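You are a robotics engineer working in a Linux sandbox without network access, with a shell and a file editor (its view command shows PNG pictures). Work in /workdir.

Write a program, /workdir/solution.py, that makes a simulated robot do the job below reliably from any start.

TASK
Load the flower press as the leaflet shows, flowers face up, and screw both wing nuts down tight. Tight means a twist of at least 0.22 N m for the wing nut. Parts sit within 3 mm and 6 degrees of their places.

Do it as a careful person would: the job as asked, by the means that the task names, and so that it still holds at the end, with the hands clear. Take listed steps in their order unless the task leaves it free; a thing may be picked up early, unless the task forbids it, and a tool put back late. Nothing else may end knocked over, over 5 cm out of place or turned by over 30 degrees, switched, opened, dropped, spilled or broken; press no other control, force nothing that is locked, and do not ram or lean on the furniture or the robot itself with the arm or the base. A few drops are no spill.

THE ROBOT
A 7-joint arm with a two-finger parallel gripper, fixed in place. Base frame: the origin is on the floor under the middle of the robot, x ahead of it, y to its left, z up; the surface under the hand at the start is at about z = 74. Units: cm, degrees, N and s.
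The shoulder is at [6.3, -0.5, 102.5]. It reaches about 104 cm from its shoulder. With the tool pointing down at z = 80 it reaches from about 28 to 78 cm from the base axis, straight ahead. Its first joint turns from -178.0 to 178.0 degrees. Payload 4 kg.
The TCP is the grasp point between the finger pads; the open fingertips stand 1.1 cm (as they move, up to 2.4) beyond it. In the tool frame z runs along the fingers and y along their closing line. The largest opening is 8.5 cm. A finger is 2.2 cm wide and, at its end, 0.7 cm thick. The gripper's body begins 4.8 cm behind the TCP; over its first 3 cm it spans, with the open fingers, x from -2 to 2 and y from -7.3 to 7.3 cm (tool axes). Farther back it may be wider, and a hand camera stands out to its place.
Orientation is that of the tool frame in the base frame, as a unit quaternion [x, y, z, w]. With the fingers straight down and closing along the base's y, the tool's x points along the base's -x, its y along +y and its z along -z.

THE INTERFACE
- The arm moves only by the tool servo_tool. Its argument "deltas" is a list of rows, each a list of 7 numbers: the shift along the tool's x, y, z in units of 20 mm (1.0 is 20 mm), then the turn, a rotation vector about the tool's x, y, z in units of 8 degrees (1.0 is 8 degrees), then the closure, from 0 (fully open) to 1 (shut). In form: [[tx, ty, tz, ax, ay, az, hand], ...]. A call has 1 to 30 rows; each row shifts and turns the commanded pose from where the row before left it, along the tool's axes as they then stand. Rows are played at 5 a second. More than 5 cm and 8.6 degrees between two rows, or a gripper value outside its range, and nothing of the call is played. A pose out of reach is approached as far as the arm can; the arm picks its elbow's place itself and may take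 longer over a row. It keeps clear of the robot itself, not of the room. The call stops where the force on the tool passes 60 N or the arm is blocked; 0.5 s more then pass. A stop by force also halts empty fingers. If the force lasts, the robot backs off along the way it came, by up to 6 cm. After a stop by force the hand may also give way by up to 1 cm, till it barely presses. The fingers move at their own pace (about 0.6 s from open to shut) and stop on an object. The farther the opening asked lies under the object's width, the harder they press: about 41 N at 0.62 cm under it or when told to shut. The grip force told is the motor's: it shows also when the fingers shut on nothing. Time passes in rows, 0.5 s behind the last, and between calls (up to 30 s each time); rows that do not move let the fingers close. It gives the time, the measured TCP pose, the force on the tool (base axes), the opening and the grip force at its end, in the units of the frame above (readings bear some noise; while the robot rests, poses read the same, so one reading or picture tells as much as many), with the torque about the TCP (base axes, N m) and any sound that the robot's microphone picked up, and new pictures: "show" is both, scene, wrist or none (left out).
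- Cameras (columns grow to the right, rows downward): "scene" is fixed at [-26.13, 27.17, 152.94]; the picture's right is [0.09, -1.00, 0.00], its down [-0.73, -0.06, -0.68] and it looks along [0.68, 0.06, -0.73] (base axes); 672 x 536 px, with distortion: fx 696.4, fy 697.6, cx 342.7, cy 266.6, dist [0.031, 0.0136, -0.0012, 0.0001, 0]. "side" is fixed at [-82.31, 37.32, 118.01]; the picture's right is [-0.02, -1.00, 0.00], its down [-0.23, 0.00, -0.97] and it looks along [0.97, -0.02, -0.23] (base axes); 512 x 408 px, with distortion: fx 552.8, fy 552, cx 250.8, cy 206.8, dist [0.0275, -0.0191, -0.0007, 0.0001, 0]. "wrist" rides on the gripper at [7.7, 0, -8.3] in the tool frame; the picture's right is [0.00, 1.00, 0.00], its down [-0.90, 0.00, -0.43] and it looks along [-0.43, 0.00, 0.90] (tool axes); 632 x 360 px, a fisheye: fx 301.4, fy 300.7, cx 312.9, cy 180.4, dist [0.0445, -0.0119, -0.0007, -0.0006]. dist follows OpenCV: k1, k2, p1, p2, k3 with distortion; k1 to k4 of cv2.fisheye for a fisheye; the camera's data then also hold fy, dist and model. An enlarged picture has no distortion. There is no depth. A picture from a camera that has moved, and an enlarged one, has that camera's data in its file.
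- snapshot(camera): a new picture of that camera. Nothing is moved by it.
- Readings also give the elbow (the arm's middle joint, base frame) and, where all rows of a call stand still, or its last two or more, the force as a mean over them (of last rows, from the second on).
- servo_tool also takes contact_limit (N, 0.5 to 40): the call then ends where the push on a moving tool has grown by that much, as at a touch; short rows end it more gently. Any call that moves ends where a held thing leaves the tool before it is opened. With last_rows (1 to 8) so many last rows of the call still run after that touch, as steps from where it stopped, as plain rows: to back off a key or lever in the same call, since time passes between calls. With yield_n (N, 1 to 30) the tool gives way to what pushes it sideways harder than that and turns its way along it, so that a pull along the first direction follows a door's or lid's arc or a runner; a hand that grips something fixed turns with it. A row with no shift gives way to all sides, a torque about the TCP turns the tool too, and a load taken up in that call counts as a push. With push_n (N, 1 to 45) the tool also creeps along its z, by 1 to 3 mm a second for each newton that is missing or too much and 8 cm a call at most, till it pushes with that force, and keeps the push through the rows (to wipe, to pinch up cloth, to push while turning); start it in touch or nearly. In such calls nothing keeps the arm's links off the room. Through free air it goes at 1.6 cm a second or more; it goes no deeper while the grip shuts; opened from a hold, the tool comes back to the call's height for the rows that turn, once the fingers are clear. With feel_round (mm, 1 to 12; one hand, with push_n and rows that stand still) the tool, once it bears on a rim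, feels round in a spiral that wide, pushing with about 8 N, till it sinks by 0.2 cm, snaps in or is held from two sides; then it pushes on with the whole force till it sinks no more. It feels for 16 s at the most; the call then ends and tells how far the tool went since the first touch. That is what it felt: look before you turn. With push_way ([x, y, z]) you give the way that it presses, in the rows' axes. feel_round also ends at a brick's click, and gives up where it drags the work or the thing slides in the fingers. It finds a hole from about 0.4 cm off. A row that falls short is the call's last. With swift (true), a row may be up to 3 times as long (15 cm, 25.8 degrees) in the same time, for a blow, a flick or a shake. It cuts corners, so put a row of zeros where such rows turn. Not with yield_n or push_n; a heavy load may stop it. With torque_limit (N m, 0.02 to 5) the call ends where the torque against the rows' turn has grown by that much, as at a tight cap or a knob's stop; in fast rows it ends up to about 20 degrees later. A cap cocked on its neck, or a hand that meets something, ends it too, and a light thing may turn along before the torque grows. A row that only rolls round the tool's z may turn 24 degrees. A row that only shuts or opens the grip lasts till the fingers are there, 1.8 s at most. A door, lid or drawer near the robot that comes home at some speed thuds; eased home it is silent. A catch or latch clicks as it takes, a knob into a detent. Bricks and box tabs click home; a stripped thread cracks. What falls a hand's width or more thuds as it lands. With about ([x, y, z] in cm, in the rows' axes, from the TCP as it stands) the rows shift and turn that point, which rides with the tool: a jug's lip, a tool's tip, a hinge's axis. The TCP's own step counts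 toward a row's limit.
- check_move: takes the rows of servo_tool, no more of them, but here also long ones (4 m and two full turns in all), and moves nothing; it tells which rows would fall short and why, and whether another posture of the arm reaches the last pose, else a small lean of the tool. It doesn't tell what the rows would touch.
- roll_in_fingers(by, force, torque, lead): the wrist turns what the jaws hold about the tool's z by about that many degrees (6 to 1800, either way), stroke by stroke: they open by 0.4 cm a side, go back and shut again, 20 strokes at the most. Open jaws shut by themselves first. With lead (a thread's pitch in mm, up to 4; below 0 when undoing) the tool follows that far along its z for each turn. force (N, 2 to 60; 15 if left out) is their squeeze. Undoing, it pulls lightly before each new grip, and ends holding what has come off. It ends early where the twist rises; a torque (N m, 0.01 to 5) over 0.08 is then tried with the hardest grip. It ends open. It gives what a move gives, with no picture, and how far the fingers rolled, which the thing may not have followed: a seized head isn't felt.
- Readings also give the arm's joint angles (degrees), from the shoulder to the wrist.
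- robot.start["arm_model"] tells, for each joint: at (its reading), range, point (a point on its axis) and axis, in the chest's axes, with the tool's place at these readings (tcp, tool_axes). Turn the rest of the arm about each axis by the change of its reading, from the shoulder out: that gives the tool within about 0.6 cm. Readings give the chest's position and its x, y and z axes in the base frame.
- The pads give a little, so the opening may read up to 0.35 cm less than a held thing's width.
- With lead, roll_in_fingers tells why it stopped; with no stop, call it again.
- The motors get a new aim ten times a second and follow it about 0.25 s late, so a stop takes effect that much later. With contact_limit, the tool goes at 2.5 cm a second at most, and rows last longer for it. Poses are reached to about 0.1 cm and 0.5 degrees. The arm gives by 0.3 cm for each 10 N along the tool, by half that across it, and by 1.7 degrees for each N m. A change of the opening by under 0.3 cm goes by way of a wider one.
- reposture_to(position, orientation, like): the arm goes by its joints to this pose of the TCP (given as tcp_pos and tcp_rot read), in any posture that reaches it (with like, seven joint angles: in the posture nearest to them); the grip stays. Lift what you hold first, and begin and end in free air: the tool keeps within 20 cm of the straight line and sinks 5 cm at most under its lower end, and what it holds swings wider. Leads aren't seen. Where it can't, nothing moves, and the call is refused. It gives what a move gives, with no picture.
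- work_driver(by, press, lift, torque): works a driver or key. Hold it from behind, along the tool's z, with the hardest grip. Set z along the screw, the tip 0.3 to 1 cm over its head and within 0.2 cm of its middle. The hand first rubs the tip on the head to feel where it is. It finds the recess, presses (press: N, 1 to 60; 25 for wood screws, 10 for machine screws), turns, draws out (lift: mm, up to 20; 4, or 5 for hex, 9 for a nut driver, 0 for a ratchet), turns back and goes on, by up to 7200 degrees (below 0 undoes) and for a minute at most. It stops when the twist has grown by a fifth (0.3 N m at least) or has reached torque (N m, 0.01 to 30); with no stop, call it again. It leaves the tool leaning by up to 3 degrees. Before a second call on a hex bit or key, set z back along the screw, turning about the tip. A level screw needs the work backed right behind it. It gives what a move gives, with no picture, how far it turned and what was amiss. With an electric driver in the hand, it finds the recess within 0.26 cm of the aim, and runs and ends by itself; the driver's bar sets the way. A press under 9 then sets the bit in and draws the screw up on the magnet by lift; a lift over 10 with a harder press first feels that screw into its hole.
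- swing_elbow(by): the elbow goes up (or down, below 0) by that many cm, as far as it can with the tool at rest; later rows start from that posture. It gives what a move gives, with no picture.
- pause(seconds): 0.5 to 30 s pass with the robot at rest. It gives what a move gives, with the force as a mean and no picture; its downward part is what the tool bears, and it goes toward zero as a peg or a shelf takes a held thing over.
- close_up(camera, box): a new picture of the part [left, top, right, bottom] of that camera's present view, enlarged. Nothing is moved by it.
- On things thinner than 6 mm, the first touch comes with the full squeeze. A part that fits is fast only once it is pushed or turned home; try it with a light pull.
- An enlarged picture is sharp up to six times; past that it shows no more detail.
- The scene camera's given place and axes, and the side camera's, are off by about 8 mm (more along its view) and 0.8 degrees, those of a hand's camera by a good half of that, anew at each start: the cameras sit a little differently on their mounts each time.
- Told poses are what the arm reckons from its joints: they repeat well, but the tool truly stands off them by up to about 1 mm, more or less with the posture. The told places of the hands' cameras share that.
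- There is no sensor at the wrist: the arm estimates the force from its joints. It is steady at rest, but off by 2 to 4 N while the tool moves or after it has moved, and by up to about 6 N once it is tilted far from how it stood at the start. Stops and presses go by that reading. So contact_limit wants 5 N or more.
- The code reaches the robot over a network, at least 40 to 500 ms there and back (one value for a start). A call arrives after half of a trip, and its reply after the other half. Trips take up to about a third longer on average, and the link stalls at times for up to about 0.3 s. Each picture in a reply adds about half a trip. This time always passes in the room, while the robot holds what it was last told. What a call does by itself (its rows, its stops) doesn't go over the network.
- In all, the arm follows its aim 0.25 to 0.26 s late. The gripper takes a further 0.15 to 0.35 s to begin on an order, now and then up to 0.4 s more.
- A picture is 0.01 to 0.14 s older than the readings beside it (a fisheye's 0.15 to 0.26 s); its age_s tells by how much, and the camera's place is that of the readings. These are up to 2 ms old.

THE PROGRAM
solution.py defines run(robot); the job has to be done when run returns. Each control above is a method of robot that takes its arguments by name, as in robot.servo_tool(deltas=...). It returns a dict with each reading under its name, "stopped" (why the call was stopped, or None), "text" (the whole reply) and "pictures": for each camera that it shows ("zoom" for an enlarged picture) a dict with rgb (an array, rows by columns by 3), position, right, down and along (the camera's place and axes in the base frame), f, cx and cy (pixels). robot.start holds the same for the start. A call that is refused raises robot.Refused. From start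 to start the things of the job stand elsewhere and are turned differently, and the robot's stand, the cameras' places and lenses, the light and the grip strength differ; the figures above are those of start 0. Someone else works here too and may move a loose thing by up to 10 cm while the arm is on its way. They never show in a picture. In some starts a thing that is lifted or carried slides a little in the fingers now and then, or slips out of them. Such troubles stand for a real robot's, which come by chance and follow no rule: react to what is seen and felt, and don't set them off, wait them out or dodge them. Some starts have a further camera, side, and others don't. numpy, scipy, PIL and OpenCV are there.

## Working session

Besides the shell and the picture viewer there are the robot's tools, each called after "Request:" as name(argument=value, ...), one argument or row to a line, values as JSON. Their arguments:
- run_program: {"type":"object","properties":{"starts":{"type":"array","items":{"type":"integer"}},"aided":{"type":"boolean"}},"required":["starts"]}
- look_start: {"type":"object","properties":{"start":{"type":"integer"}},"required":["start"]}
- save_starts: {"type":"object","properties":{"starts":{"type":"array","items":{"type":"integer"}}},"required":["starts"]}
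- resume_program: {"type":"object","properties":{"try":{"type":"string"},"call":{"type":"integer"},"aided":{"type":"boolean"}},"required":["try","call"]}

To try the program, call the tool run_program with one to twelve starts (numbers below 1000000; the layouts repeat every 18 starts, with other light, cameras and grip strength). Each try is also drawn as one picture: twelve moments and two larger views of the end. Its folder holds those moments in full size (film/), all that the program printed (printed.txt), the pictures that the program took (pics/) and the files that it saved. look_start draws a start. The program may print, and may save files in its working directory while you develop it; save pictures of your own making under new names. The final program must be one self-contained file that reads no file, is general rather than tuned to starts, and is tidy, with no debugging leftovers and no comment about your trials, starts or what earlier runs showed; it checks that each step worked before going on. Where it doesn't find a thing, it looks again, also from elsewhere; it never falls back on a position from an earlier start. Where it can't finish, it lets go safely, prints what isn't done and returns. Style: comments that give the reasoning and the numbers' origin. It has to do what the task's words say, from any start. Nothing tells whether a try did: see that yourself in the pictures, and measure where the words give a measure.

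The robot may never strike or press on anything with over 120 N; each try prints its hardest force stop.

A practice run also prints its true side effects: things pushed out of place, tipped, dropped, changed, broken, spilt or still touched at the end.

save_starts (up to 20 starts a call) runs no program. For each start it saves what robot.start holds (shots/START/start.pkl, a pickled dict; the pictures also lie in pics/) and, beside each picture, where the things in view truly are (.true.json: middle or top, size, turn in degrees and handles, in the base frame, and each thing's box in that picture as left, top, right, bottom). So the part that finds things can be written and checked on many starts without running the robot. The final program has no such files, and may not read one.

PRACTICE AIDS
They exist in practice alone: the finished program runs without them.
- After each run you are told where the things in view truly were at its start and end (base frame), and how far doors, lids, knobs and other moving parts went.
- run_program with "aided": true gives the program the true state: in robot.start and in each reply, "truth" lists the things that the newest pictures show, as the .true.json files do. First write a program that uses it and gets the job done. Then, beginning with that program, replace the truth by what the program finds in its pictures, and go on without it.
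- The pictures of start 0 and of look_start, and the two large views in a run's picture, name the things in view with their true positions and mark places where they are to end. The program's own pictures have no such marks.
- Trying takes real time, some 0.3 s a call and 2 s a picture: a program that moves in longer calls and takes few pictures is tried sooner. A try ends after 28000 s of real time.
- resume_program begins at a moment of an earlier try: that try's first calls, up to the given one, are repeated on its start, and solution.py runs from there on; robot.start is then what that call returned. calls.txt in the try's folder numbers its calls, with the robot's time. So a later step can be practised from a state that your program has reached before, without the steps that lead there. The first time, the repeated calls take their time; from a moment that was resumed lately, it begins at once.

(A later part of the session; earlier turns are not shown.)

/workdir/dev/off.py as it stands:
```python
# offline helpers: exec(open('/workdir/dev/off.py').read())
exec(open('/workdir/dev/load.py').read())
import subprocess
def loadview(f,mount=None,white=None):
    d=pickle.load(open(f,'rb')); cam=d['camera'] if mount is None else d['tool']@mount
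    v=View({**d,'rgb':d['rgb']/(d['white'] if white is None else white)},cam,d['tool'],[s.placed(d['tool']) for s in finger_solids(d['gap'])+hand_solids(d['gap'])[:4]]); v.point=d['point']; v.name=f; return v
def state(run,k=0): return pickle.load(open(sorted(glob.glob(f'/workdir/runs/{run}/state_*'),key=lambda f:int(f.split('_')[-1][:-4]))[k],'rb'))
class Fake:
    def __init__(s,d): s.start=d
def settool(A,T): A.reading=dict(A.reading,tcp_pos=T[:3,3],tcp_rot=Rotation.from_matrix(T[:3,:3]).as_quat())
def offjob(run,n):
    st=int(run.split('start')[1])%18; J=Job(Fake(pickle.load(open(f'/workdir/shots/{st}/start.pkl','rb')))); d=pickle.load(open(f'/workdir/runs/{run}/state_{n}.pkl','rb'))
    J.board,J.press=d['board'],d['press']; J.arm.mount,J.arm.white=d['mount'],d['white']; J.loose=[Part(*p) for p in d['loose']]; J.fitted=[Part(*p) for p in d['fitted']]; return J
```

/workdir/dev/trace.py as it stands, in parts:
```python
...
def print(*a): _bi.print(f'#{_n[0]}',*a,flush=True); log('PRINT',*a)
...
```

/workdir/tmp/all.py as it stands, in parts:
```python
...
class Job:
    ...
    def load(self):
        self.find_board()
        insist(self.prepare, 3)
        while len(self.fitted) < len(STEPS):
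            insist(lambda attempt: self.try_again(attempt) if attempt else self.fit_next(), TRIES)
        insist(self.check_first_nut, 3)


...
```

Request:
run_program(
  starts=[143,144,145,146,147,148,149,150,151,152,153,155],
  aided=false,
)

```text
start 143: the program ran to its end; ended at 1064 s after 514 calls; force stops 0; side effects: none; picture: runs/063_start143/film.png
truly, at the start (base frame, cm): felt pad middle [28.4, 42.6, 76.2], turned -45.0 degrees; yellow flower card middle [65.9, 16.4, 76.1], turned -45.0 degrees; felt pad middle [34.1, 48.2, 76.2], turned -45.0 degrees; blue flower card middle [60.2, 10.7, 76.1], turned -45.0 degrees; felt pad middle [39.7, 53.9, 76.2], turned -45.0 degrees; pink flower card middle [71.6, 22.1, 76.1], turned -45.0 degrees; felt pad middle [45.4, 59.5, 76.2], turned -45.0 degrees; press lid middle [77.2, 27.7, 76.5], turned -45.0 degrees; rubber buffer middle [56.3, 22.9, 75.6], turned -4.0 degrees; washer middle [48.2, 34.5, 76.2], turned 135.0 degrees; rubber buffer middle [68.7, 36.4, 75.6], turned 100.0 degrees; washer middle [52.2, 30.5, 76.2], turned 135.0 degrees; wing nut middle [38.2, 30.3, 76.1], turned -119.0 degrees; wing nut middle [46.1, 22.1, 76.1], turned 169.0 degrees
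truly, at the end (base frame, cm): felt pad middle [56.9, 39.3, 78.9], turned -45.0 degrees; yellow flower card middle [57.0, 39.3, 77.1], turned -45.0 degrees; felt pad middle [57.1, 39.3, 78.2], turned -45.0 degrees; blue flower card middle [57.0, 39.2, 77.8], turned -45.0 degrees; felt pad middle [56.9, 39.3, 76.8], turned -45.0 degrees; pink flower card middle [56.9, 39.3, 78.5], turned -45.0 degrees; felt pad middle [57.0, 39.3, 77.5], turned -45.0 degrees; press lid middle [57.0, 39.4, 79.6], turned -45.0 degrees; rubber buffer middle [61.2, 35.2, 80.5], turned -11.0 degrees; washer middle [52.8, 43.5, 81.0], turned 130.0 degrees; rubber buffer middle [52.8, 43.5, 80.5], turned 90.0 degrees; washer middle [61.2, 35.2, 81.0], turned 128.0 degrees; wing nut middle [52.8, 43.4, 82.0], turned -57.0 degrees; wing nut middle [61.1, 35.1, 82.0], turned -60.0 degrees; press base middle [56.9, 39.3, 78.5], turned -45.0 degrees; press board middle [60.5, 42.8, 75.1], turned -45.0 degrees
The press is loaded and both wing nuts are tight.

start 144: the program ran to its end; ended at 1061 s after 510 calls; force stops 0; side effects: none; picture: runs/063_start144/film.png
truly, at the start (base frame, cm): felt pad middle [17.8, 39.0, 76.2], turned -45.0 degrees; yellow flower card middle [55.3, 12.9, 76.1], turned -45.0 degrees; felt pad middle [23.5, 44.7, 76.2], turned -45.0 degrees; blue flower card middle [49.6, 7.2, 76.1], turned -45.0 degrees; felt pad middle [29.1, 50.3, 76.2], turned -45.0 degrees; pink flower card middle [61.0, 18.5, 76.1], turned -45.0 degrees; felt pad middle [34.8, 56.0, 76.2], turned -45.0 degrees; press lid middle [66.6, 24.2, 76.5], turned -45.0 degrees; rubber buffer middle [23.9, 26.0, 74.9], turned 126.0 degrees; washer middle [37.6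, 31.0, 76.2], turned 135.0 degrees; rubber buffer middle [48.9, 22.8, 75.6], turned -49.0 degrees; washer middle [41.6, 27.0, 76.2], turned 135.0 degrees; wing nut middle [34.6, 39.9, 76.1], turned 174.0 degrees; wing nut middle [36.6, 15.7, 76.1], turned -44.0 degrees; press base middle [46.3, 35.7, 78.5], turned -45.0 degrees; press board middle [49.9, 39.2, 75.1], turned -45.0 degrees
truly, at the end (base frame, cm): felt pad middle [46.3, 35.9, 78.9], turned -45.0 degrees; yellow flower card middle [46.3, 35.8, 77.1], turned -45.0 degrees; felt pad middle [46.4, 35.8, 78.2], turned -46.0 degrees; blue flower card middle [46.3, 35.8, 77.8], turned -45.0 degrees; felt pad middle [46.3, 35.7, 76.8], turned -45.0 degrees; pink flower card middle [46.4, 35.8, 78.5], turned -45.0 degrees; felt pad middle [46.4, 35.8, 77.5], turned -45.0 degrees; press lid middle [46.3, 35.9, 79.6], turned -45.0 degrees; rubber buffer middle [50.5, 31.6, 80.5], turned 140.0 degrees; washer middle [42.2, 39.9, 81.0], turned 132.0 degrees; rubber buffer middle [42.2, 39.9, 80.5], turned -45.0 degrees; washer middle [50.5, 31.6, 81.0], turned 131.0 degrees; wing nut middle [42.2, 39.9, 82.0], turned -56.0 degrees; wing nut middle [50.5, 31.6, 82.0], turned -55.0 degrees; press base middle [46.3, 35.8, 78.5], turned -45.0 degrees; press board middle [49.9, 39.3, 75.1], turned -45.0 degrees
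The press is loaded and both wing nuts are tight.

start 145: the program ran to its end; ended at 1062 s after 516 calls; force stops 0; side effects: none; picture: runs/063_start145/film.png
truly, at the start (base frame, cm): felt pad middle [24.9, 39.0, 76.2], turned -45.0 degrees; yellow flower card middle [62.4, 12.9, 76.1], turned -45.0 degrees; felt pad middle [30.5, 44.7, 76.2], turned -45.0 degrees; blue flower card middle [56.7, 7.2, 76.1], turned -45.0 degrees; felt pad middle [36.2, 50.3, 76.2], turned -45.0 degrees; pink flower card middle [68.0, 18.5, 76.1], turned -45.0 degrees; felt pad middle [41.9, 56.0, 76.2], turned -45.0 degrees; press lid middle [73.7, 24.2, 76.5], turned -45.0 degrees; rubber buffer middle [50.7, 45.7, 75.6], turned 125.0 degrees; washer middle [44.7, 31.0, 76.2], turned 135.0 degrees; rubber buffer middle [60.5, 39.0, 75.6], turned -86.0 degrees; washer middle [48.6, 27.0, 76.2], turned 135.0 degrees; wing nut middle [36.2, 30.8, 76.1], turned -176.0 degrees; wing nut middle [73.4, 10.3, 76.1], turned -140.0 degrees; press base middle [53.4, 35.7, 78.5], turned -45.0 degrees
truly, at the end (base frame, cm): felt pad middle [53.4, 35.7, 78.9], turned -45.0 degrees; yellow flower card middle [53.4, 35.7, 77.1], turned -45.0 degrees; felt pad middle [53.5, 35.7, 78.2], turned -45.0 degrees; blue flower card middle [53.5, 35.7, 77.8], turned -45.0 degrees; felt pad middle [53.5, 35.7, 76.8], turned -45.0 degrees; pink flower card middle [53.5, 35.8, 78.5], turned -45.0 degrees; felt pad middle [53.4, 35.7, 77.5], turned -45.0 degrees; press lid middle [53.5, 35.7, 79.6], turned -45.0 degrees; rubber buffer middle [49.3, 39.8, 80.5], turned 128.0 degrees; washer middle [49.3, 39.9, 81.0], turned 128.0 degrees; rubber buffer middle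 [57.7, 31.6, 80.5], turned -64.0 degrees; washer middle [57.7, 31.6, 81.0], turned 131.0 degrees; wing nut middle [49.3, 39.9, 82.0], turned -60.0 degrees; wing nut middle [57.6, 31.5, 82.0], turned -60.0 degrees; press base middle [53.5, 35.7, 78.5], turned -45.0 degrees; press board middle [56.9, 39.2, 75.1], turned -45.0 degrees
The press is loaded and both wing nuts are tight.

start 146: the program ran to its end; ended at 1103 s after 572 calls; force stops 0; side effects: none; picture: runs/063_start146/film.png
truly, at the start (base frame, cm): felt pad middle [21.4, 49.6, 76.2], turned -45.0 degrees; yellow flower card middle [58.8, 23.5, 76.1], turned -45.0 degrees; felt pad middle [27.0, 55.3, 76.2], turned -45.0 degrees; blue flower card middle [53.2, 17.8, 76.1], turned -45.0 degrees; felt pad middle [32.7, 61.0, 76.2], turned -45.0 degrees; pink flower card middle [64.5, 29.1, 76.1], turned -45.0 degrees; felt pad middle [38.3, 66.6, 76.2], turned -45.0 degrees; press lid middle [70.1, 34.8, 76.5], turned -45.0 degrees; rubber buffer middle [29.1, 39.4, 75.6], turned -154.0 degrees; washer middle [41.2, 41.6, 76.2], turned 135.0 degrees; rubber buffer middle [58.8, 37.8, 75.6], turned 142.0 degrees; washer middle [45.1, 37.6, 76.2], turned 135.0 degrees; wing nut middle [35.1, 43.0, 76.1], turned -60.0 degrees; wing nut middle [47.0, 57.7, 76.1], turned 132.0 degrees
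truly, at the end (base frame, cm): felt pad middle [49.8, 46.4, 78.9], turned -45.0 degrees; yellow flower card middle [49.9, 46.4, 77.1], turned -45.0 degrees; felt pad middle [49.9, 46.3, 78.2], turned -44.0 degrees; blue flower card middle [49.8, 46.4, 77.8], turned -45.0 degrees; felt pad middle [49.9, 46.4, 76.8], turned -45.0 degrees; pink flower card middle [49.8, 46.4, 78.5], turned -45.0 degrees; felt pad middle [49.8, 46.3, 77.5], turned -45.0 degrees; press lid middle [49.8, 46.4, 79.6], turned -44.0 degrees; rubber buffer middle [54.0, 42.2, 80.5], turned -154.0 degrees; washer middle [45.6, 50.5, 81.0], turned 154.0 degrees; rubber buffer middle [45.7, 50.5, 80.5], turned 129.0 degrees; washer middle [54.1, 42.3, 81.0], turned 142.0 degrees; wing nut middle [54.1, 42.2, 82.0], turned -76.0 degrees; wing nut middle [45.7, 50.5, 82.0], turned 116.0 degrees; press base middle [49.9, 46.4, 78.5], turned -45.0 degrees; press board middle [53.4, 49.9, 75.1], turned -45.0 degrees
Trying again: the fingers did not close on the buffer.
The press is loaded and both wing nuts are tight.

start 147: the program ran to its end; ended at 1068 s after 533 calls; force stops 0; side effects: none; picture: runs/063_start147/film.png
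truly, at the start (base frame, cm): felt pad middle [14.3, 49.6, 76.2], turned -45.0 degrees; yellow flower card middle [51.8, 23.5, 76.1], turned -45.0 degrees; felt pad middle [19.9, 55.3, 76.2], turned -45.0 degrees; blue flower card middle [46.1, 17.8, 76.1], turned -45.0 degrees; felt pad middle [25.6, 61.0, 76.2], turned -45.0 degrees; pink flower card middle [57.4, 29.1, 76.1], turned -45.0 degrees; felt pad middle [31.3, 66.6, 76.2], turned -45.0 degrees; press lid middle [63.1, 34.8, 76.5], turned -45.0 degrees; rubber buffer middle [45.5, 31.6, 75.6], turned -67.0 degrees; washer middle [34.1, 41.6, 76.2], turned 135.0 degrees; rubber buffer middle [31.5, 25.8, 74.4], turned -35.0 degrees; washer middle [38.0, 37.6, 76.2], turned 135.0 degrees; wing nut middle [26.7, 29.9, 74.9], turned -17.0 degrees; wing nut middle [22.1, 34.8, 75.1], turned 25.0 degrees; press base middle [42.8, 46.3, 78.5], turned -45.0 degrees; press board middle [46.3, 49.9, 75.1], turned -45.0 degrees
truly, at the end (base frame, cm): felt pad middle [42.8, 46.3, 78.9], turned -45.0 degrees; yellow flower card middle [42.8, 46.3, 77.1], turned -45.0 degrees; felt pad middle [42.8, 46.3, 78.2], turned -45.0 degrees; blue flower card middle [42.8, 46.3, 77.8], turned -45.0 degrees; felt pad middle [42.8, 46.3, 76.8], turned -45.0 degrees; pink flower card middle [42.8, 46.3, 78.5], turned -45.0 degrees; felt pad middle [42.8, 46.3, 77.5], turned -45.0 degrees; press lid middle [42.8, 46.3, 79.6], turned -44.0 degrees; rubber buffer middle [38.6, 50.4, 80.5], turned -62.0 degrees; washer middle [38.6, 50.5, 81.0], turned 125.0 degrees; rubber buffer middle [47.1, 42.2, 80.5], turned -37.0 degrees; washer middle [47.1, 42.2, 81.0], turned 151.0 degrees; wing nut middle [38.6, 50.5, 82.0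], turned 47.0 degrees; wing nut middle [47.0, 42.2, 82.0], turned 126.0 degrees; press base middle [42.8, 46.4, 78.5], turned -45.0 degrees; press board middle [46.3, 49.9, 75.1], turned -45.0 degrees
The press is loaded and both wing nuts are tight.

start 148: the program ran to its end; ended at 1072 s after 557 calls; force stops 0; side effects: none; picture: runs/063_start148/film.png
truly, at the start (base frame, cm): felt pad middle [17.8, 39.0, 76.2], turned -45.0 degrees; yellow flower card middle [55.3, 12.9, 76.1], turned -45.0 degrees; felt pad middle [23.5, 44.7, 76.2], turned -45.0 degrees; blue flower card middle [49.6, 7.2, 76.1], turned -45.0 degrees; felt pad middle [29.1, 50.3, 76.2], turned -45.0 degrees; pink flower card middle [61.0, 18.5, 76.1], turned -45.0 degrees; felt pad middle [34.8, 56.0, 76.2], turned -45.0 degrees; press lid middle [66.6, 24.2, 76.5], turned -45.0 degrees; rubber buffer middle [57.4, 36.6, 75.6], turned -126.0 degrees; washer middle [37.6, 31.0, 76.2], turned 135.0 degrees; rubber buffer middle [52.5, 37.5, 75.6], turned 160.0 degrees; washer middle [41.6, 27.0, 76.2], turned 135.0 degrees; wing nut middle [34.9, 40.6, 76.1], turned -51.0 degrees; wing nut middle [25.6, 27.2, 76.1], turned 89.0 degrees; press base middle [46.3, 35.7, 78.5], turned -45.0 degrees; press board middle [49.9, 39.2, 75.1], turned -45.0 degrees
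truly, at the end (base frame, cm): felt pad middle [46.3, 35.7, 78.9], turned -45.0 degrees; yellow flower card middle [46.4, 35.7, 77.1], turned -44.0 degrees; felt pad middle [46.3, 35.7, 78.2], turned -44.0 degrees; blue flower card middle [46.3, 35.7, 77.8], turned -44.0 degrees; felt pad middle [46.3, 35.7, 76.8], turned -45.0 degrees; pink flower card middle [46.3, 35.7, 78.5], turned -44.0 degrees; felt pad middle [46.3, 35.8, 77.5], turned -44.0 degrees; press lid middle [46.3, 35.7, 79.6], turned -45.0 degrees; rubber buffer middle [50.6, 31.6, 80.5], turned -136.0 degrees; washer middle [42.1, 39.8, 81.0], turned 137.0 degrees; rubber buffer middle [42.1, 39.9, 80.5], turned 161.0 degrees; washer middle [50.5, 31.6, 81.0], turned 134.0 degrees; wing nut middle [42.1, 39.9, 82.0], turned -57.0 degrees; wing nut middle [50.5, 31.6, 82.0], turned 125.0 degrees; press base middle [46.3, 35.7, 78.5], turned -45.0 degrees; press board middle [49.9, 39.3, 75.1], turned -45.0 degrees
Trying again: the fingers did not close on the buffer.
The press is loaded and both wing nuts are tight.

start 149: the program ran to its end; ended at 1015 s after 516 calls; force stops 0; side effects: none; picture: runs/063_start149/film.png
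truly, at the start (base frame, cm): felt pad middle [28.4, 35.5, 76.2], turned -45.0 degrees; yellow flower card middle [65.9, 9.3, 76.1], turned -45.0 degrees; felt pad middle [34.1, 41.2, 76.2], turned -45.0 degrees; blue flower card middle [60.2, 3.7, 76.1], turned -45.0 degrees; felt pad middle [39.7, 46.8, 76.2], turned -45.0 degrees; pink flower card middle [71.6, 15.0, 76.1], turned -45.0 degrees; felt pad middle [45.4, 52.5, 76.2], turned -45.0 degrees; press lid middle [77.2, 20.6, 76.5], turned -45.0 degrees; rubber buffer middle [49.1, 39.3, 75.6], turned -25.0 degrees; washer middle [48.2, 27.4, 76.2], turned 135.0 degrees; rubber buffer middle [52.8, 19.2, 75.6], turned 145.0 degrees; washer middle [52.2, 23.5, 76.2], turned 135.0 degrees; wing nut middle [37.7, 24.8, 76.1], turned -141.0 degrees; wing nut middle [38.7, 18.0, 74.9], turned -85.0 degrees; press base middle [56.9, 32.2, 78.5], turned -45.0 degrees; press board middle [60.5, 35.7, 75.1], turned -45.0 degrees
truly, at the end (base frame, cm): felt pad middle [56.9, 32.2, 78.9], turned -45.0 degrees; yellow flower card middle [56.9, 32.3, 77.1], turned -45.0 degrees; felt pad middle [56.9, 32.2, 78.2], turned -45.0 degrees; blue flower card middle [56.9, 32.2, 77.8], turned -45.0 degrees; felt pad middle [56.9, 32.3, 76.8], turned -45.0 degrees; pink flower card middle [56.9, 32.3, 78.5], turned -45.0 degrees; felt pad middle [56.9, 32.3, 77.5], turned -45.0 degrees; press lid middle [56.9, 32.2, 79.6], turned -45.0 degrees; rubber buffer middle [52.8, 36.3, 80.5], turned -24.0 degrees; washer middle [52.8, 36.3, 81.0], turned 126.0 degrees; rubber buffer middle [61.2, 28.1, 80.5], turned 113.0 degrees; washer middle [61.2, 28.1, 81.0], turned 143.0 degrees; wing nut middle [52.8, 36.3, 82.0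], turned -64.0 degrees; wing nut middle [61.1, 28.1, 82.0], turned 19.0 degrees; press base middle [56.9, 32.2, 78.5], turned -45.0 degrees; press board middle [60.5, 35.7, 75.1], turned -45.0 degrees
The press is loaded and both wing nuts are tight.

start 150: the program ran to its end; ended at 1047 s after 512 calls; force stops 0; side effects: none; picture: runs/063_start150/film.png
truly, at the start (base frame, cm): felt pad middle [24.9, 32.0, 76.2], turned -45.0 degrees; yellow flower card middle [62.4, 5.8, 76.1], turned -45.0 degrees; felt pad middle [30.5, 37.6, 76.2], turned -45.0 degrees; blue flower card middle [56.7, 0.1, 76.1], turned -45.0 degrees; felt pad middle [36.2, 43.3, 76.2], turned -45.0 degrees; pink flower card middle [68.0, 11.5, 76.1], turned -45.0 degrees; felt pad middle [41.9, 48.9, 76.2], turned -45.0 degrees; press lid middle [73.7, 17.1, 76.5], turned -45.0 degrees; rubber buffer middle [54.6, 12.7, 75.6], turned 134.0 degrees; washer middle [44.7, 23.9, 76.2], turned 135.0 degrees; rubber buffer middle [45.5, 15.5, 75.6], turned -54.0 degrees; washer middle [48.6, 19.9, 76.2], turned 135.0 degrees; wing nut middle [42.8, 31.2, 76.1], turned 18.0 degrees; wing nut middle [45.5, 10.5, 76.1], turned -46.0 degrees; press base middle [53.4, 28.6, 78.5], turned -45.0 degrees; press board middle [56.9, 32.2, 75.1], turned -45.0 degrees
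truly, at the end (base frame, cm): felt pad middle [53.4, 28.7, 78.9], turned -44.0 degrees; yellow flower card middle [53.3, 28.6, 77.1], turned -45.0 degrees; felt pad middle [53.4, 28.8, 78.2], turned -45.0 degrees; blue flower card middle [53.4, 28.8, 77.8], turned -45.0 degrees; felt pad middle [53.4, 28.6, 76.8], turned -45.0 degrees; pink flower card middle [53.4, 28.7, 78.5], turned -45.0 degrees; felt pad middle [53.4, 28.7, 77.5], turned -45.0 degrees; press lid middle [53.3, 28.7, 79.6], turned -44.0 degrees; rubber buffer middle [57.6, 24.6, 80.5], turned 128.0 degrees; washer middle [49.2, 32.8, 81.0], turned 128.0 degrees; rubber buffer middle [49.2, 32.8, 80.5], turned -69.0 degrees; washer middle [57.6, 24.6, 81.0], turned 128.0 degrees; wing nut middle [49.2, 32.8, 82.0], turned 98.0 degrees; wing nut middle [57.6, 24.5, 82.0], turned 11.0 degrees; press base middle [53.4, 28.7, 78.5], turned -45.0 degrees; press board middle [56.9, 32.2, 75.1], turned -45.0 degrees
The press is loaded and both wing nuts are tight.

start 151: the program ran to its end; ended at 1022 s after 501 calls; force stops 0; side effects: none; picture: runs/063_start151/film.png
truly, at the start (base frame, cm): felt pad middle [24.9, 39.0, 76.2], turned -45.0 degrees; yellow flower card middle [62.4, 12.9, 76.1], turned -45.0 degrees; felt pad middle [30.5, 44.7, 76.2], turned -45.0 degrees; blue flower card middle [56.7, 7.2, 76.1], turned -45.0 degrees; felt pad middle [36.2, 50.3, 76.2], turned -45.0 degrees; pink flower card middle [68.0, 18.5, 76.1], turned -45.0 degrees; felt pad middle [41.9, 56.0, 76.2], turned -45.0 degrees; press lid middle [73.7, 24.2, 76.5], turned -45.0 degrees; rubber buffer middle [43.6, 36.3, 75.6], turned -9.0 degrees; washer middle [44.7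, 31.0, 76.2], turned 135.0 degrees; rubber buffer middle [46.7, 15.8, 75.6], turned -81.0 degrees; washer middle [48.6, 27.0, 76.2], turned 135.0 degrees; wing nut middle [57.1, 24.3, 76.1], turned -115.0 degrees; wing nut middle [48.1, 8.5, 74.9], turned 149.0 degrees; press base middle [53.4, 35.7, 78.5], turned -45.0 degrees; press board middle [56.9, 39.2, 75.1], turned -45.0 degrees
truly, at the end (base frame, cm): felt pad middle [53.4, 35.7, 78.9], turned -44.0 degrees; yellow flower card middle [53.4, 35.7, 77.1], turned -45.0 degrees; felt pad middle [53.4, 35.7, 78.2], turned -45.0 degrees; blue flower card middle [53.4, 35.7, 77.8], turned -44.0 degrees; felt pad middle [53.4, 35.7, 76.8], turned -45.0 degrees; pink flower card middle [53.4, 35.7, 78.5], turned -45.0 degrees; felt pad middle [53.3, 35.7, 77.5], turned -45.0 degrees; press lid middle [53.4, 35.7, 79.6], turned -44.0 degrees; rubber buffer middle [49.2, 39.9, 80.5], turned -13.0 degrees; washer middle [49.2, 39.8, 81.0], turned 147.0 degrees; rubber buffer middle [57.6, 31.6, 80.5], turned -86.0 degrees; washer middle [57.6, 31.6, 81.0], turned 127.0 degrees; wing nut middle [49.2, 39.9, 82.0], turned -64.0 degrees; wing nut middle [57.6, 31.6, 82.0], turned -162.0 degrees; press base middle [53.4, 35.7, 78.5], turned -45.0 degrees; press board middle [56.9, 39.2, 75.1], turned -45.0 degrees
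The press is loaded and both wing nuts are tight.

start 152: the program ran to its end; ended at 1002 s after 524 calls; force stops 0; side effects: none; picture: runs/063_start152/film.png
truly, at the start (base frame, cm): felt pad middle [17.8, 39.0, 76.2], turned -45.0 degrees; yellow flower card middle [55.3, 12.9, 76.1], turned -45.0 degrees; felt pad middle [23.5, 44.7, 76.2], turned -45.0 degrees; blue flower card middle [49.6, 7.2, 76.1], turned -45.0 degrees; felt pad middle [29.1, 50.3, 76.2], turned -45.0 degrees; pink flower card middle [61.0, 18.5, 76.1], turned -45.0 degrees; felt pad middle [34.8, 56.0, 76.2], turned -45.0 degrees; press lid middle [66.6, 24.2, 76.5], turned -45.0 degrees; rubber buffer middle [36.0, 25.7, 75.6], turned 16.0 degrees; washer middle [37.6, 31.0, 76.2], turned 135.0 degrees; rubber buffer middle [48.4, 45.0, 75.6], turned 128.0 degrees; washer middle [41.6, 27.0, 76.2], turned 135.0 degrees; wing nut middle [49.3, 22.6, 76.1], turned 77.0 degrees; wing nut middle [54.0, 26.5, 76.1], turned 11.0 degrees; press base middle [46.3, 35.7, 78.5], turned -45.0 degrees; press board middle [49.9, 39.2, 75.1], turned -45.0 degrees
truly, at the end (base frame, cm): felt pad middle [46.4, 35.6, 78.9], turned -45.0 degrees; yellow flower card middle [46.4, 35.7, 77.1], turned -44.0 degrees; felt pad middle [46.4, 35.7, 78.2], turned -44.0 degrees; blue flower card middle [46.4, 35.7, 77.8], turned -45.0 degrees; felt pad middle [46.4, 35.6, 76.8], turned -44.0 degrees; pink flower card middle [46.4, 35.6, 78.5], turned -45.0 degrees; felt pad middle [46.3, 35.7, 77.5], turned -45.0 degrees; press lid middle [46.4, 35.6, 79.6], turned -45.0 degrees; rubber buffer middle [50.6, 31.6, 80.5], turned 27.0 degrees; washer middle [42.2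, 39.8, 81.0], turned 120.0 degrees; rubber buffer middle [42.2, 39.8, 80.5], turned 130.0 degrees; washer middle [50.6, 31.6, 81.0], turned 145.0 degrees; wing nut middle [50.6, 31.6, 82.0], turned 113.0 degrees; wing nut middle [42.2, 39.8, 82.0], turned 40.0 degrees; press base middle [46.4, 35.7, 78.5], turned -45.0 degrees; press board middle [49.9, 39.2, 75.1], turned -45.0 degrees
Trying again: the felt pad has slipped from the fingers.
The press is loaded and both wing nuts are tight.

start 153: the program ran to its end; ended at 1009 s after 526 calls; force stops 0; side effects: none; picture: runs/063_start153/film.png
truly, at the start (base frame, cm): felt pad middle [17.8, 53.2, 76.2], turned -45.0 degrees; yellow flower card middle [55.3, 27.0, 76.1], turned -45.0 degrees; felt pad middle [23.5, 58.8, 76.2], turned -45.0 degrees; blue flower card middle [49.6, 21.4, 76.1], turned -45.0 degrees; felt pad middle [29.1, 64.5, 76.2], turned -45.0 degrees; pink flower card middle [61.0, 32.7, 76.1], turned -45.0 degrees; felt pad middle [34.8, 70.1, 76.2], turned -45.0 degrees; press lid middle [66.6, 38.3, 76.5], turned -45.0 degrees; rubber buffer middle [58.7, 49.6, 75.6], turned 128.0 degrees; washer middle [37.6, 45.1, 76.2], turned 135.0 degrees; rubber buffer middle [26.7, 45.0, 75.6], turned -173.0 degrees; washer middle [41.6, 41.2, 76.2], turned 135.0 degrees; wing nut middle [45.0, 61.7, 76.1], turned -26.0 degrees; wing nut middle [41.2, 35.5, 76.1], turned 169.0 degrees; press base middle [46.3, 49.9, 78.5], turned -45.0 degrees
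truly, at the end (base frame, cm): felt pad middle [46.3, 50.0, 78.9], turned -45.0 degrees; yellow flower card middle [46.3, 50.0, 77.1], turned -45.0 degrees; felt pad middle [46.2, 50.0, 78.2], turned -45.0 degrees; blue flower card middle [46.2, 50.0, 77.8], turned -45.0 degrees; felt pad middle [46.3, 50.0, 76.8], turned -45.0 degrees; pink flower card middle [46.3, 50.0, 78.5], turned -45.0 degrees; felt pad middle [46.3, 50.0, 77.5], turned -45.0 degrees; press lid middle [46.3, 50.0, 79.6], turned -45.0 degrees; rubber buffer middle [42.2, 54.1, 80.5], turned 130.0 degrees; washer middle [42.2, 54.1, 81.0], turned 136.0 degrees; rubber buffer middle [50.4, 45.8, 80.5], turned -173.0 degrees; washer middle [50.5, 45.8, 81.0], turned 141.0 degrees; wing nut middle [42.1, 54.1, 82.0], turned 44.0 degrees; wing nut middle [50.5, 45.7, 82.0], turned -60.0 degrees; press base middle [46.3, 49.9, 78.5], turned -45.0 degrees; press board middle [49.9, 53.4, 75.1], turned -45.0 degrees
Trying again: the buffer is no longer where it was.
The press is loaded and both wing nuts are tight.

start 155: the program ran to its end; ended at 1130 s after 573 calls; force stops 0; side effects: none; picture: runs/063_start155/film.png
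truly, at the start (base frame, cm): felt pad middle [21.4, 28.4, 76.2], turned -45.0 degrees; yellow flower card middle [58.8, 2.3, 76.1], turned -45.0 degrees; felt pad middle [27.0, 34.1, 76.2], turned -45.0 degrees; blue flower card middle [53.2, -3.4, 76.1], turned -45.0 degrees; felt pad middle [32.7, 39.7, 76.2], turned -45.0 degrees; pink flower card middle [64.5, 7.9, 76.1], turned -45.0 degrees; felt pad middle [38.3, 45.4, 76.2], turned -45.0 degrees; press lid middle [70.1, 13.6, 76.5], turned -45.0 degrees; rubber buffer middle [59.0, 17.2, 75.6], turned 139.0 degrees; washer middle [41.2, 20.4, 76.2], turned 135.0 degrees; rubber buffer middle [42.7, 3.0, 75.6], turned -13.0 degrees; washer middle [45.1, 16.4, 76.2], turned 135.0 degrees; wing nut middle [37.5, 12.2, 76.1], turned 40.0 degrees; wing nut middle [30.4, 12.4, 75.1], turned 45.0 degrees; press base middle [49.9, 25.1, 78.5], turned -45.0 degrees; press board middle [53.4, 28.6, 75.1], turned -45.0 degrees
truly, at the end (base frame, cm): felt pad middle [50.0, 25.2, 78.9], turned -45.0 degrees; yellow flower card middle [49.9, 25.1, 77.1], turned -45.0 degrees; felt pad middle [50.0, 25.1, 78.2], turned -45.0 degrees; blue flower card middle [50.0, 25.1, 77.8], turned -45.0 degrees; felt pad middle [49.9, 25.1, 76.8], turned -45.0 degrees; pink flower card middle [49.9, 25.2, 78.5], turned -45.0 degrees; felt pad middle [50.0, 25.2, 77.5], turned -45.0 degrees; press lid middle [50.0, 25.1, 79.6], turned -45.0 degrees; rubber buffer middle [45.8, 29.3, 80.5], turned 142.0 degrees; washer middle [45.8, 29.3, 81.0], turned 141.0 degrees; rubber buffer middle [54.1, 21.0, 80.5], turned -28.0 degrees; washer middle [54.1, 21.0, 81.0], turned 121.0 degrees; wing nut middle [45.7, 29.3, 82.0], turned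 113.0 degrees; wing nut middle [54.1, 21.0, 82.0], turned 102.0 degrees; press base middle [49.9, 25.1, 78.5], turned -45.0 degrees; press board middle [53.4, 28.6, 75.1], turned -45.0 degrees
Trying again: the fingers did not close on the buffer.
The press is loaded and both wing nuts are tight.
```

```bash
cd /workdir; cat dev/cards.py; ls runs/063_start146 runs/063_start146/film; ls runs/063_start146/pics | wc -l; ls runs/063_start146/pics | head -30; head -60 runs/063_start146/calls.txt | cut -c1-200
```

```text
# cards.py run... : montage of the last seat view of each card and the lid, turned into the board frame -> tmp/m.png
exec(open('/workdir/dev/off.py').read())
import re
rows=[]
for run in sys.argv[1:]:
    last={}; name=None
    for l in open(f'/workdir/runs/{run}/trace.txt'):
        m=re.match(r'>> (\w+) ?(\w+ card|lid)?',l)
        if m: name=m.group(2) if m.group(1)=='check_seated' else None
        m=re.match(r'\s+#(\d+) look',l)
        if m and name: last[name]=int(m.group(1))
    d=state(run,-1); ims=[]
    for k,name in enumerate(('yellow card','blue card','pink card','lid')):
        if name not in last: ims.append(np.zeros((140,360,3),np.uint8)); continue
        v=loadview(f'/workdir/runs/{run}/views/{last[name]:04d}.pkl')
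        xs,ys=np.meshgrid(np.arange(-9,9,.05),np.arange(3.5,-3.5,-.05))
        im=sample(v.rgb,v.project(apply(d['press'],np.dstack([xs,ys,0*xs+[2.07,2.74,3.41,4.8][k]])))).clip(0,255).astype(np.uint8)[:,:,::-1].copy()
        cv2.putText(im,run[9:],(4,14),0,.5,(0,0,0)); ims.append(im)
    rows.append(np.hstack(ims))
cv2.imwrite('/workdir/tmp/m.png',np.vstack(rows))
runs/063_start146:
calls.txt
film
film.png
pics
printed.txt
solution.py

runs/063_start146/film:
00_0s.png
01_30s.png
02_119s.png
03_153s.png
04_216s.png
05_267s.png
06_371s.png
07_458s.png
08_631s.png
09_782s.png
10_1024s.png
11_1103s.png
248
000_scene.json
000_scene.png
000_side.json
000_side.png
000_wrist.json
000_wrist.png
004_zoom.json
004_zoom.png
006_zoom.json
006_zoom.png
009_zoom.json
009_zoom.png
011_zoom.json
011_zoom.png
014_zoom.json
014_zoom.png
016_zoom.json
016_zoom.png
019_zoom.json
019_zoom.png
022_zoom.json
022_zoom.png
026_zoom.json
026_zoom.png
028_zoom.json
028_zoom.png
031_zoom.json
031_zoom.png
033_zoom.json
033_zoom.png
1 2.1 s servo_tool
2 5.3 s servo_tool
3 5.5 s close_up
4 9.7 s servo_tool
5 9.8 s close_up
6 14.0 s servo_tool
7 14.2 s close_up
8 17.4 s servo_tool
9 17.6 s close_up
10 21.7 s servo_tool
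11 21.9 s close_up
12 26.0 s servo_tool
13 26.2 s close_up
14 30.4 s servo_tool
15 30.6 s close_up
16 58.3 s servo_tool
17 58.5 s close_up
18 59.9 s servo_tool
19 91.6 s servo_tool
20 91.8 s close_up
21 93.8 s servo_tool
22 94.0 s close_up
23 98.1 s servo_tool
24 98.3 s close_up
25 100.3 s servo_tool
26 100.5 s close_up
27 104.0 s servo_tool
28 104.1 s close_up
29 106.5 s servo_tool
30 106.7 s close_up
31 113.4 s servo_tool
32 113.5 s close_up
33 115.6 s servo_tool
34 115.8 s close_up
35 119.2 s servo_tool
36 119.3 s close_up
37 121.3 s servo_tool
38 121.5 s close_up
39 127.0 s servo_tool
40 127.3 s close_up
41 129.6 s servo_tool
42 129.9 s close_up
43 133.7 s servo_tool
44 133.9 s close_up
45 135.9 s servo_tool
46 136.1 s close_up
47 140.5 s servo_tool
48 144.6 s servo_tool
49 144.8 s close_up
50 148.0 s servo_tool
51 149.3 s servo_tool
52 150.6 s servo_tool
53 151.8 s servo_tool
54 153.2 s servo_tool
55 154.8 s servo_tool
56 159.7 s servo_tool
57 159.9 s close_up
58 161.8 s servo_tool
59 163.1 s servo_tool
60 165.8 s servo_tool
```

View /workdir/runs/063_start155/film.png

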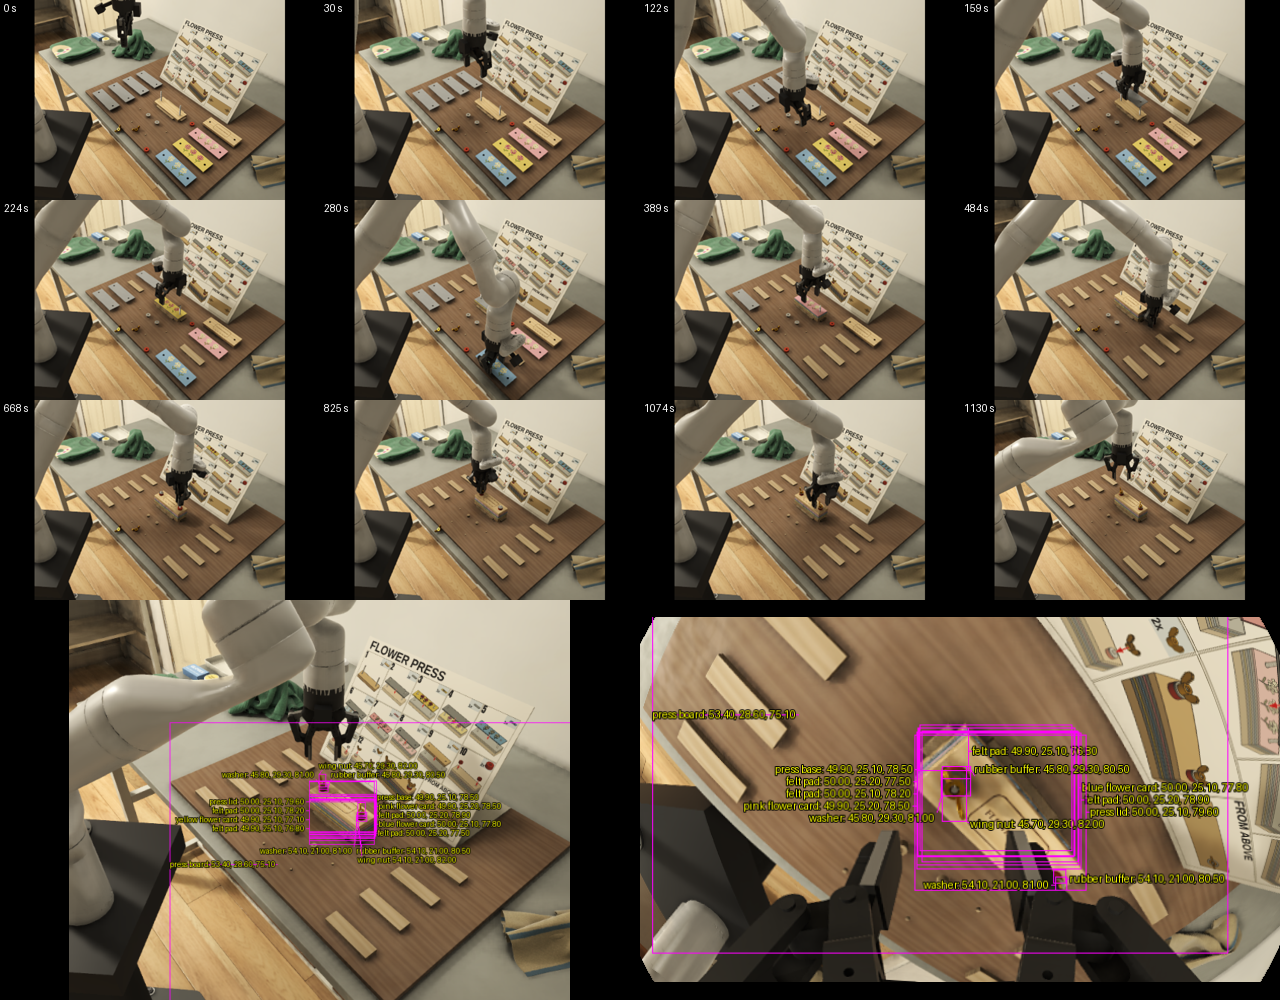

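```bash
cd /workdir; cat runs/063_start146/pics/033_zoom.json; echo; cat runs/063_start146/printed.txt | cut -c1-300; 
cat > dev/cards_clean.py <<'E'
# cards_clean.py run... : for untraced runs, the seat close-ups (camera highest over the press, fingers open) in order
import sys,glob,json,re,numpy as np,cv2
def cam(j):
    d=json.load(open(j)); return d
for run in sys.argv[1:2]:
    for j in sorted(glob.glob(f'/workdir/runs/{run}/pics/*_zoom.json'))[:70]:
        d=cam(j); print(j[-13:-10],np.round(d['position'],1),np.round(d['along'],2),round(d['f']))
E
python dev/cards_clean.py 063_start146
```

```text
{"position": [34.31, 39.79, 92.38], "right": [0.706, -0.7082, 0.0047], "down": [-0.6415, -0.6367, 0.4279], "along": [-0.3, -0.305, -0.9038], "f": 1447.9, "cx": 637.6, "cy": 686.8, "age_s": 0.191}
Trying again: the fingers did not close on the buffer.
The press is loaded and both wing nuts are tight.
004 [ 28.9  58.2 106.5] [ 0.3 -0.3 -0.9] 291
006 [ 36.2  57.7 106.4] [-0.3  -0.31 -0.9 ] 291
009 [ 44.1  43.2 106.5] [-0.31  0.3  -0.9 ] 291
011 [ 63.9  23.6 106.5] [-0.31  0.3  -0.9 ] 291
014 [ 63.3  31.  106.5] [-0.3  -0.31 -0.9 ] 291
016 [ 48.7  38.6 106.5] [ 0.31 -0.3  -0.9 ] 291
019 [ 51.1  45.8 106.5] [-0.3  -0.31 -0.9 ] 291
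022 [ 51.1  45.8 106.5] [-0.3  -0.31 -0.9 ] 642
026 [ 50.2  51.8 101.4] [-0.31 -0.31 -0.9 ] 731
028 [ 55.1  46.8 101.5] [-0.3 -0.3 -0.9] 731
031 [29.4 44.7 92.5] [-0.31 -0.3  -0.9 ] 1466
033 [34.3 39.8 92.4] [-0.3 -0.3 -0.9] 1448
036 [59.4 43.2 92.4] [-0.3 -0.3 -0.9] 1458
038 [64.4 38.3 92.4] [-0.31 -0.31 -0.9 ] 1455
041 [41.4 47.  92.4] [-0.3 -0.3 -0.9] 1454
043 [46.4 42.1 92.4] [-0.3 -0.3 -0.9] 1451
045 [45.5 42.9 92.4] [-0.3 -0.3 -0.9] 1449
048 [50.4 38.  92.4] [-0.3 -0.3 -0.9] 1445
051 [47.6 63.2 92.4] [-0.31 -0.3  -0.9 ] 1448
053 [52.4 58.3 92.4] [-0.3  -0.31 -0.9 ] 1448
056 [35.5 48.4 92.5] [-0.31 -0.3  -0.9 ] 1458
058 [40.4 43.4 92.3] [-0.3  -0.31 -0.9 ] 1448
062 [27.  66.4 88.9] [ 0.3 -0.3 -0.9] 480
071 [44.2 51.8 93. ] [ 0.31 -0.31 -0.9 ] 390
076 [44.2 51.7 90.9] [ 0.31 -0.29 -0.91] 390
083 [45.8 50.3 97. ] [ 0.3 -0.3 -0.9] 562
087 [53.3 29.  89. ] [ 0.3  -0.31 -0.9 ] 482
094 [44.2 51.8 92.9] [ 0.31 -0.3  -0.9 ] 390
100 [44.4 51.8 90.8] [ 0.3  -0.31 -0.9 ] 390
106 [45.6 50.3 97.1] [ 0.31 -0.3  -0.9 ] 562
110 [35.  69.6 90.3] [ 0.14 -0.14 -0.98] 476
119 [46.1 49.8 94.4] [ 0.14 -0.14 -0.98] 389
129 [45.9 49.8 92.2] [ 0.16 -0.12 -0.98] 389
136 [45.6 50.3 97.1] [ 0.31 -0.3  -0.9 ] 564
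139 [47.7 23.3 88.8] [ 0.3 -0.3 -0.9] 478
146 [44.4 51.8 93. ] [ 0.31 -0.3  -0.9 ] 393
152 [44.4 51.9 90.8] [ 0.3  -0.31 -0.9 ] 392
158 [45.7 50.4 97. ] [ 0.3 -0.3 -0.9] 562
162 [21.4 60.7 88.8] [ 0.3 -0.3 -0.9] 474
173 [44.3 51.8 92.9] [ 0.3 -0.3 -0.9] 389
183 [44.4 51.9 90.7] [ 0.29 -0.31 -0.9 ] 388
186 [44.7 52.3 92.8] [ 0.27 -0.35 -0.9 ] 386
194 [44.5 52.2 90.6] [ 0.28 -0.34 -0.9 ] 388
201 [45.7 50.4 97.1] [ 0.31 -0.3  -0.9 ] 564
204 [58.9 34.6 88.9] [ 0.3 -0.3 -0.9] 482
213 [44.3 51.7 93. ] [ 0.31 -0.3  -0.9 ] 392
216 [44.4 51.7 90.8] [ 0.3  -0.29 -0.91] 393
223 [45.7 50.3 97. ] [ 0.31 -0.3  -0.9 ] 562
226 [15.8 55.1 89. ] [ 0.3  -0.31 -0.9 ] 482
235 [44.3 51.7 93. ] [ 0.3  -0.3  -0.91] 389
240 [44.4 51.8 90.7] [ 0.3  -0.31 -0.9 ] 388
247 [45.7 50.4 97. ] [ 0.31 -0.3  -0.9 ] 562
250 [62.6 42.2 86.6] [ 0.45 -0.44 -0.78] 463
256 [42.8 53.2 91. ] [ 0.45 -0.45 -0.77] 384
265 [42.9 53.2 88.6] [ 0.45 -0.45 -0.77] 384
271 [45.8 50.3 97. ] [ 0.3 -0.3 -0.9] 562
274 [56.8 45.2 88.8] [ 0.11 -0.42 -0.9 ] 2350
283 [44.3 57.2 94. ] [ 0.08 -0.42 -0.9 ] 1226
289 [44.8 58.2 91.5] [ 0.04 -0.43 -0.9 ] 1225
296 [45.  56.1 97. ] [ 0.04 -0.43 -0.9 ] 1830
299 [29.  47.1 88.9] [-0.01 -0.43 -0.9 ] 2346
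307 [58.  46.3 96.9] [-0.3  -0.31 -0.9 ] 1811
312 [ 50.3  46.8 106.4] [-0.31 -0.3  -0.9 ] 293
314 [ 47.8  39.8 106.3] [ 0.3  -0.31 -0.9 ] 293
316 [ 62.3  32.  106.2] [-0.3  -0.31 -0.9 ] 293
318 [ 63.   24.6 106.4] [-0.31  0.31 -0.9 ] 293
320 [ 43.2  44.4 106.3] [-0.3  0.3 -0.9] 293
322 [ 35.4  58.9 106.3] [-0.3  -0.31 -0.9 ] 293
324 [ 28.   59.6 106.4] [ 0.31 -0.3  -0.9 ] 293
327 [23.4 39.8 92.4] [ 0.3 -0.3 -0.9] 1460
```

```bash
cd /workdir; cat > dev/cards_clean.py <<'E'
# cards_clean.py out run... : for untraced runs, the plates' seat close-ups, turned into the press's frame
import sys,glob,json,numpy as np,cv2
def views(run):
    out=[]
    for j in sorted(glob.glob(f'/workdir/runs/{run}/pics/*_zoom.json')):
        d=json.load(open(j)); d['png']=j[:-5]+'.png'; out.append(d)
    return out
rows=[]
for run in sys.argv[2:]:
    vs=[d for d in views(run) if 96.3<d['position'][2]<97.7 and 520<d['f']<620]
    ims=[]
    for d in vs:
        p,a=np.array(d['position']),np.array(d['along']); c=p+a*(78.3-p[2])/a[2]
        im=cv2.imread(d['png'])
        cx,cy=im.shape[1]/2,im.shape[0]/2
        ray=np.array(d['right'])*(cx-d['cx'])/d['f']+np.array(d['down'])*(cy-d['cy'])/d['f']+a
        c=p+ray*(80.4-p[2])/ray[2]; c[2]=78.3
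        xs,ys=np.meshgrid(np.arange(-9,9,.07),np.arange(3.6,-3.6,-.07))
        P=c+xs[...,None]*np.array([1,-1,0])/2**.5+ys[...,None]*np.array([1,1,0])/2**.5-p
        z=P@a; u=(P@d['right'])/z*d['f']+d['cx']; v=(P@d['down'])/z*d['f']+d['cy']
        ims.append(cv2.remap(im,u.astype('f'),v.astype('f'),cv2.INTER_LINEAR))
    print(run,len(ims))
    if len(ims)==8: ims=[ims[i] for i in (1,3,5,7)]+[0*ims[0]]*0
    else:
        for k in range(0,len(ims),4):
            part=ims[k:k+4]; part+= [0*ims[0]]*(4-len(part)); r=np.hstack(part); cv2.putText(r,run[9:]+'*',(4,14),0,.5,(0,0,255),2); rows.append(r)
        continue
    r=np.hstack(ims); cv2.putText(r,run[9:],(4,14),0,.5,(0,0,255),2); rows.append(r)
cv2.imwrite(sys.argv[1],np.vstack(rows))
E
python dev/cards_clean.py tmp/m63.png $(cd runs; ls -d 063_*); python dev/cards_clean.py tmp/m61.png $(cd runs; ls -d 061_*)
```

```text
063_start143 8
063_start144 8
063_start145 8
063_start146 8
063_start147 8
063_start148 8
063_start149 8
063_start150 8
063_start151 8
063_start152 9
063_start153 8
063_start155 8
061_start131 8
061_start132 8
061_start133 9
061_start134 8
061_start135 8
061_start136 8
061_start137 8
061_start138 8
061_start139 8
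061_start140 8
061_start141 8
061_start142 8
```

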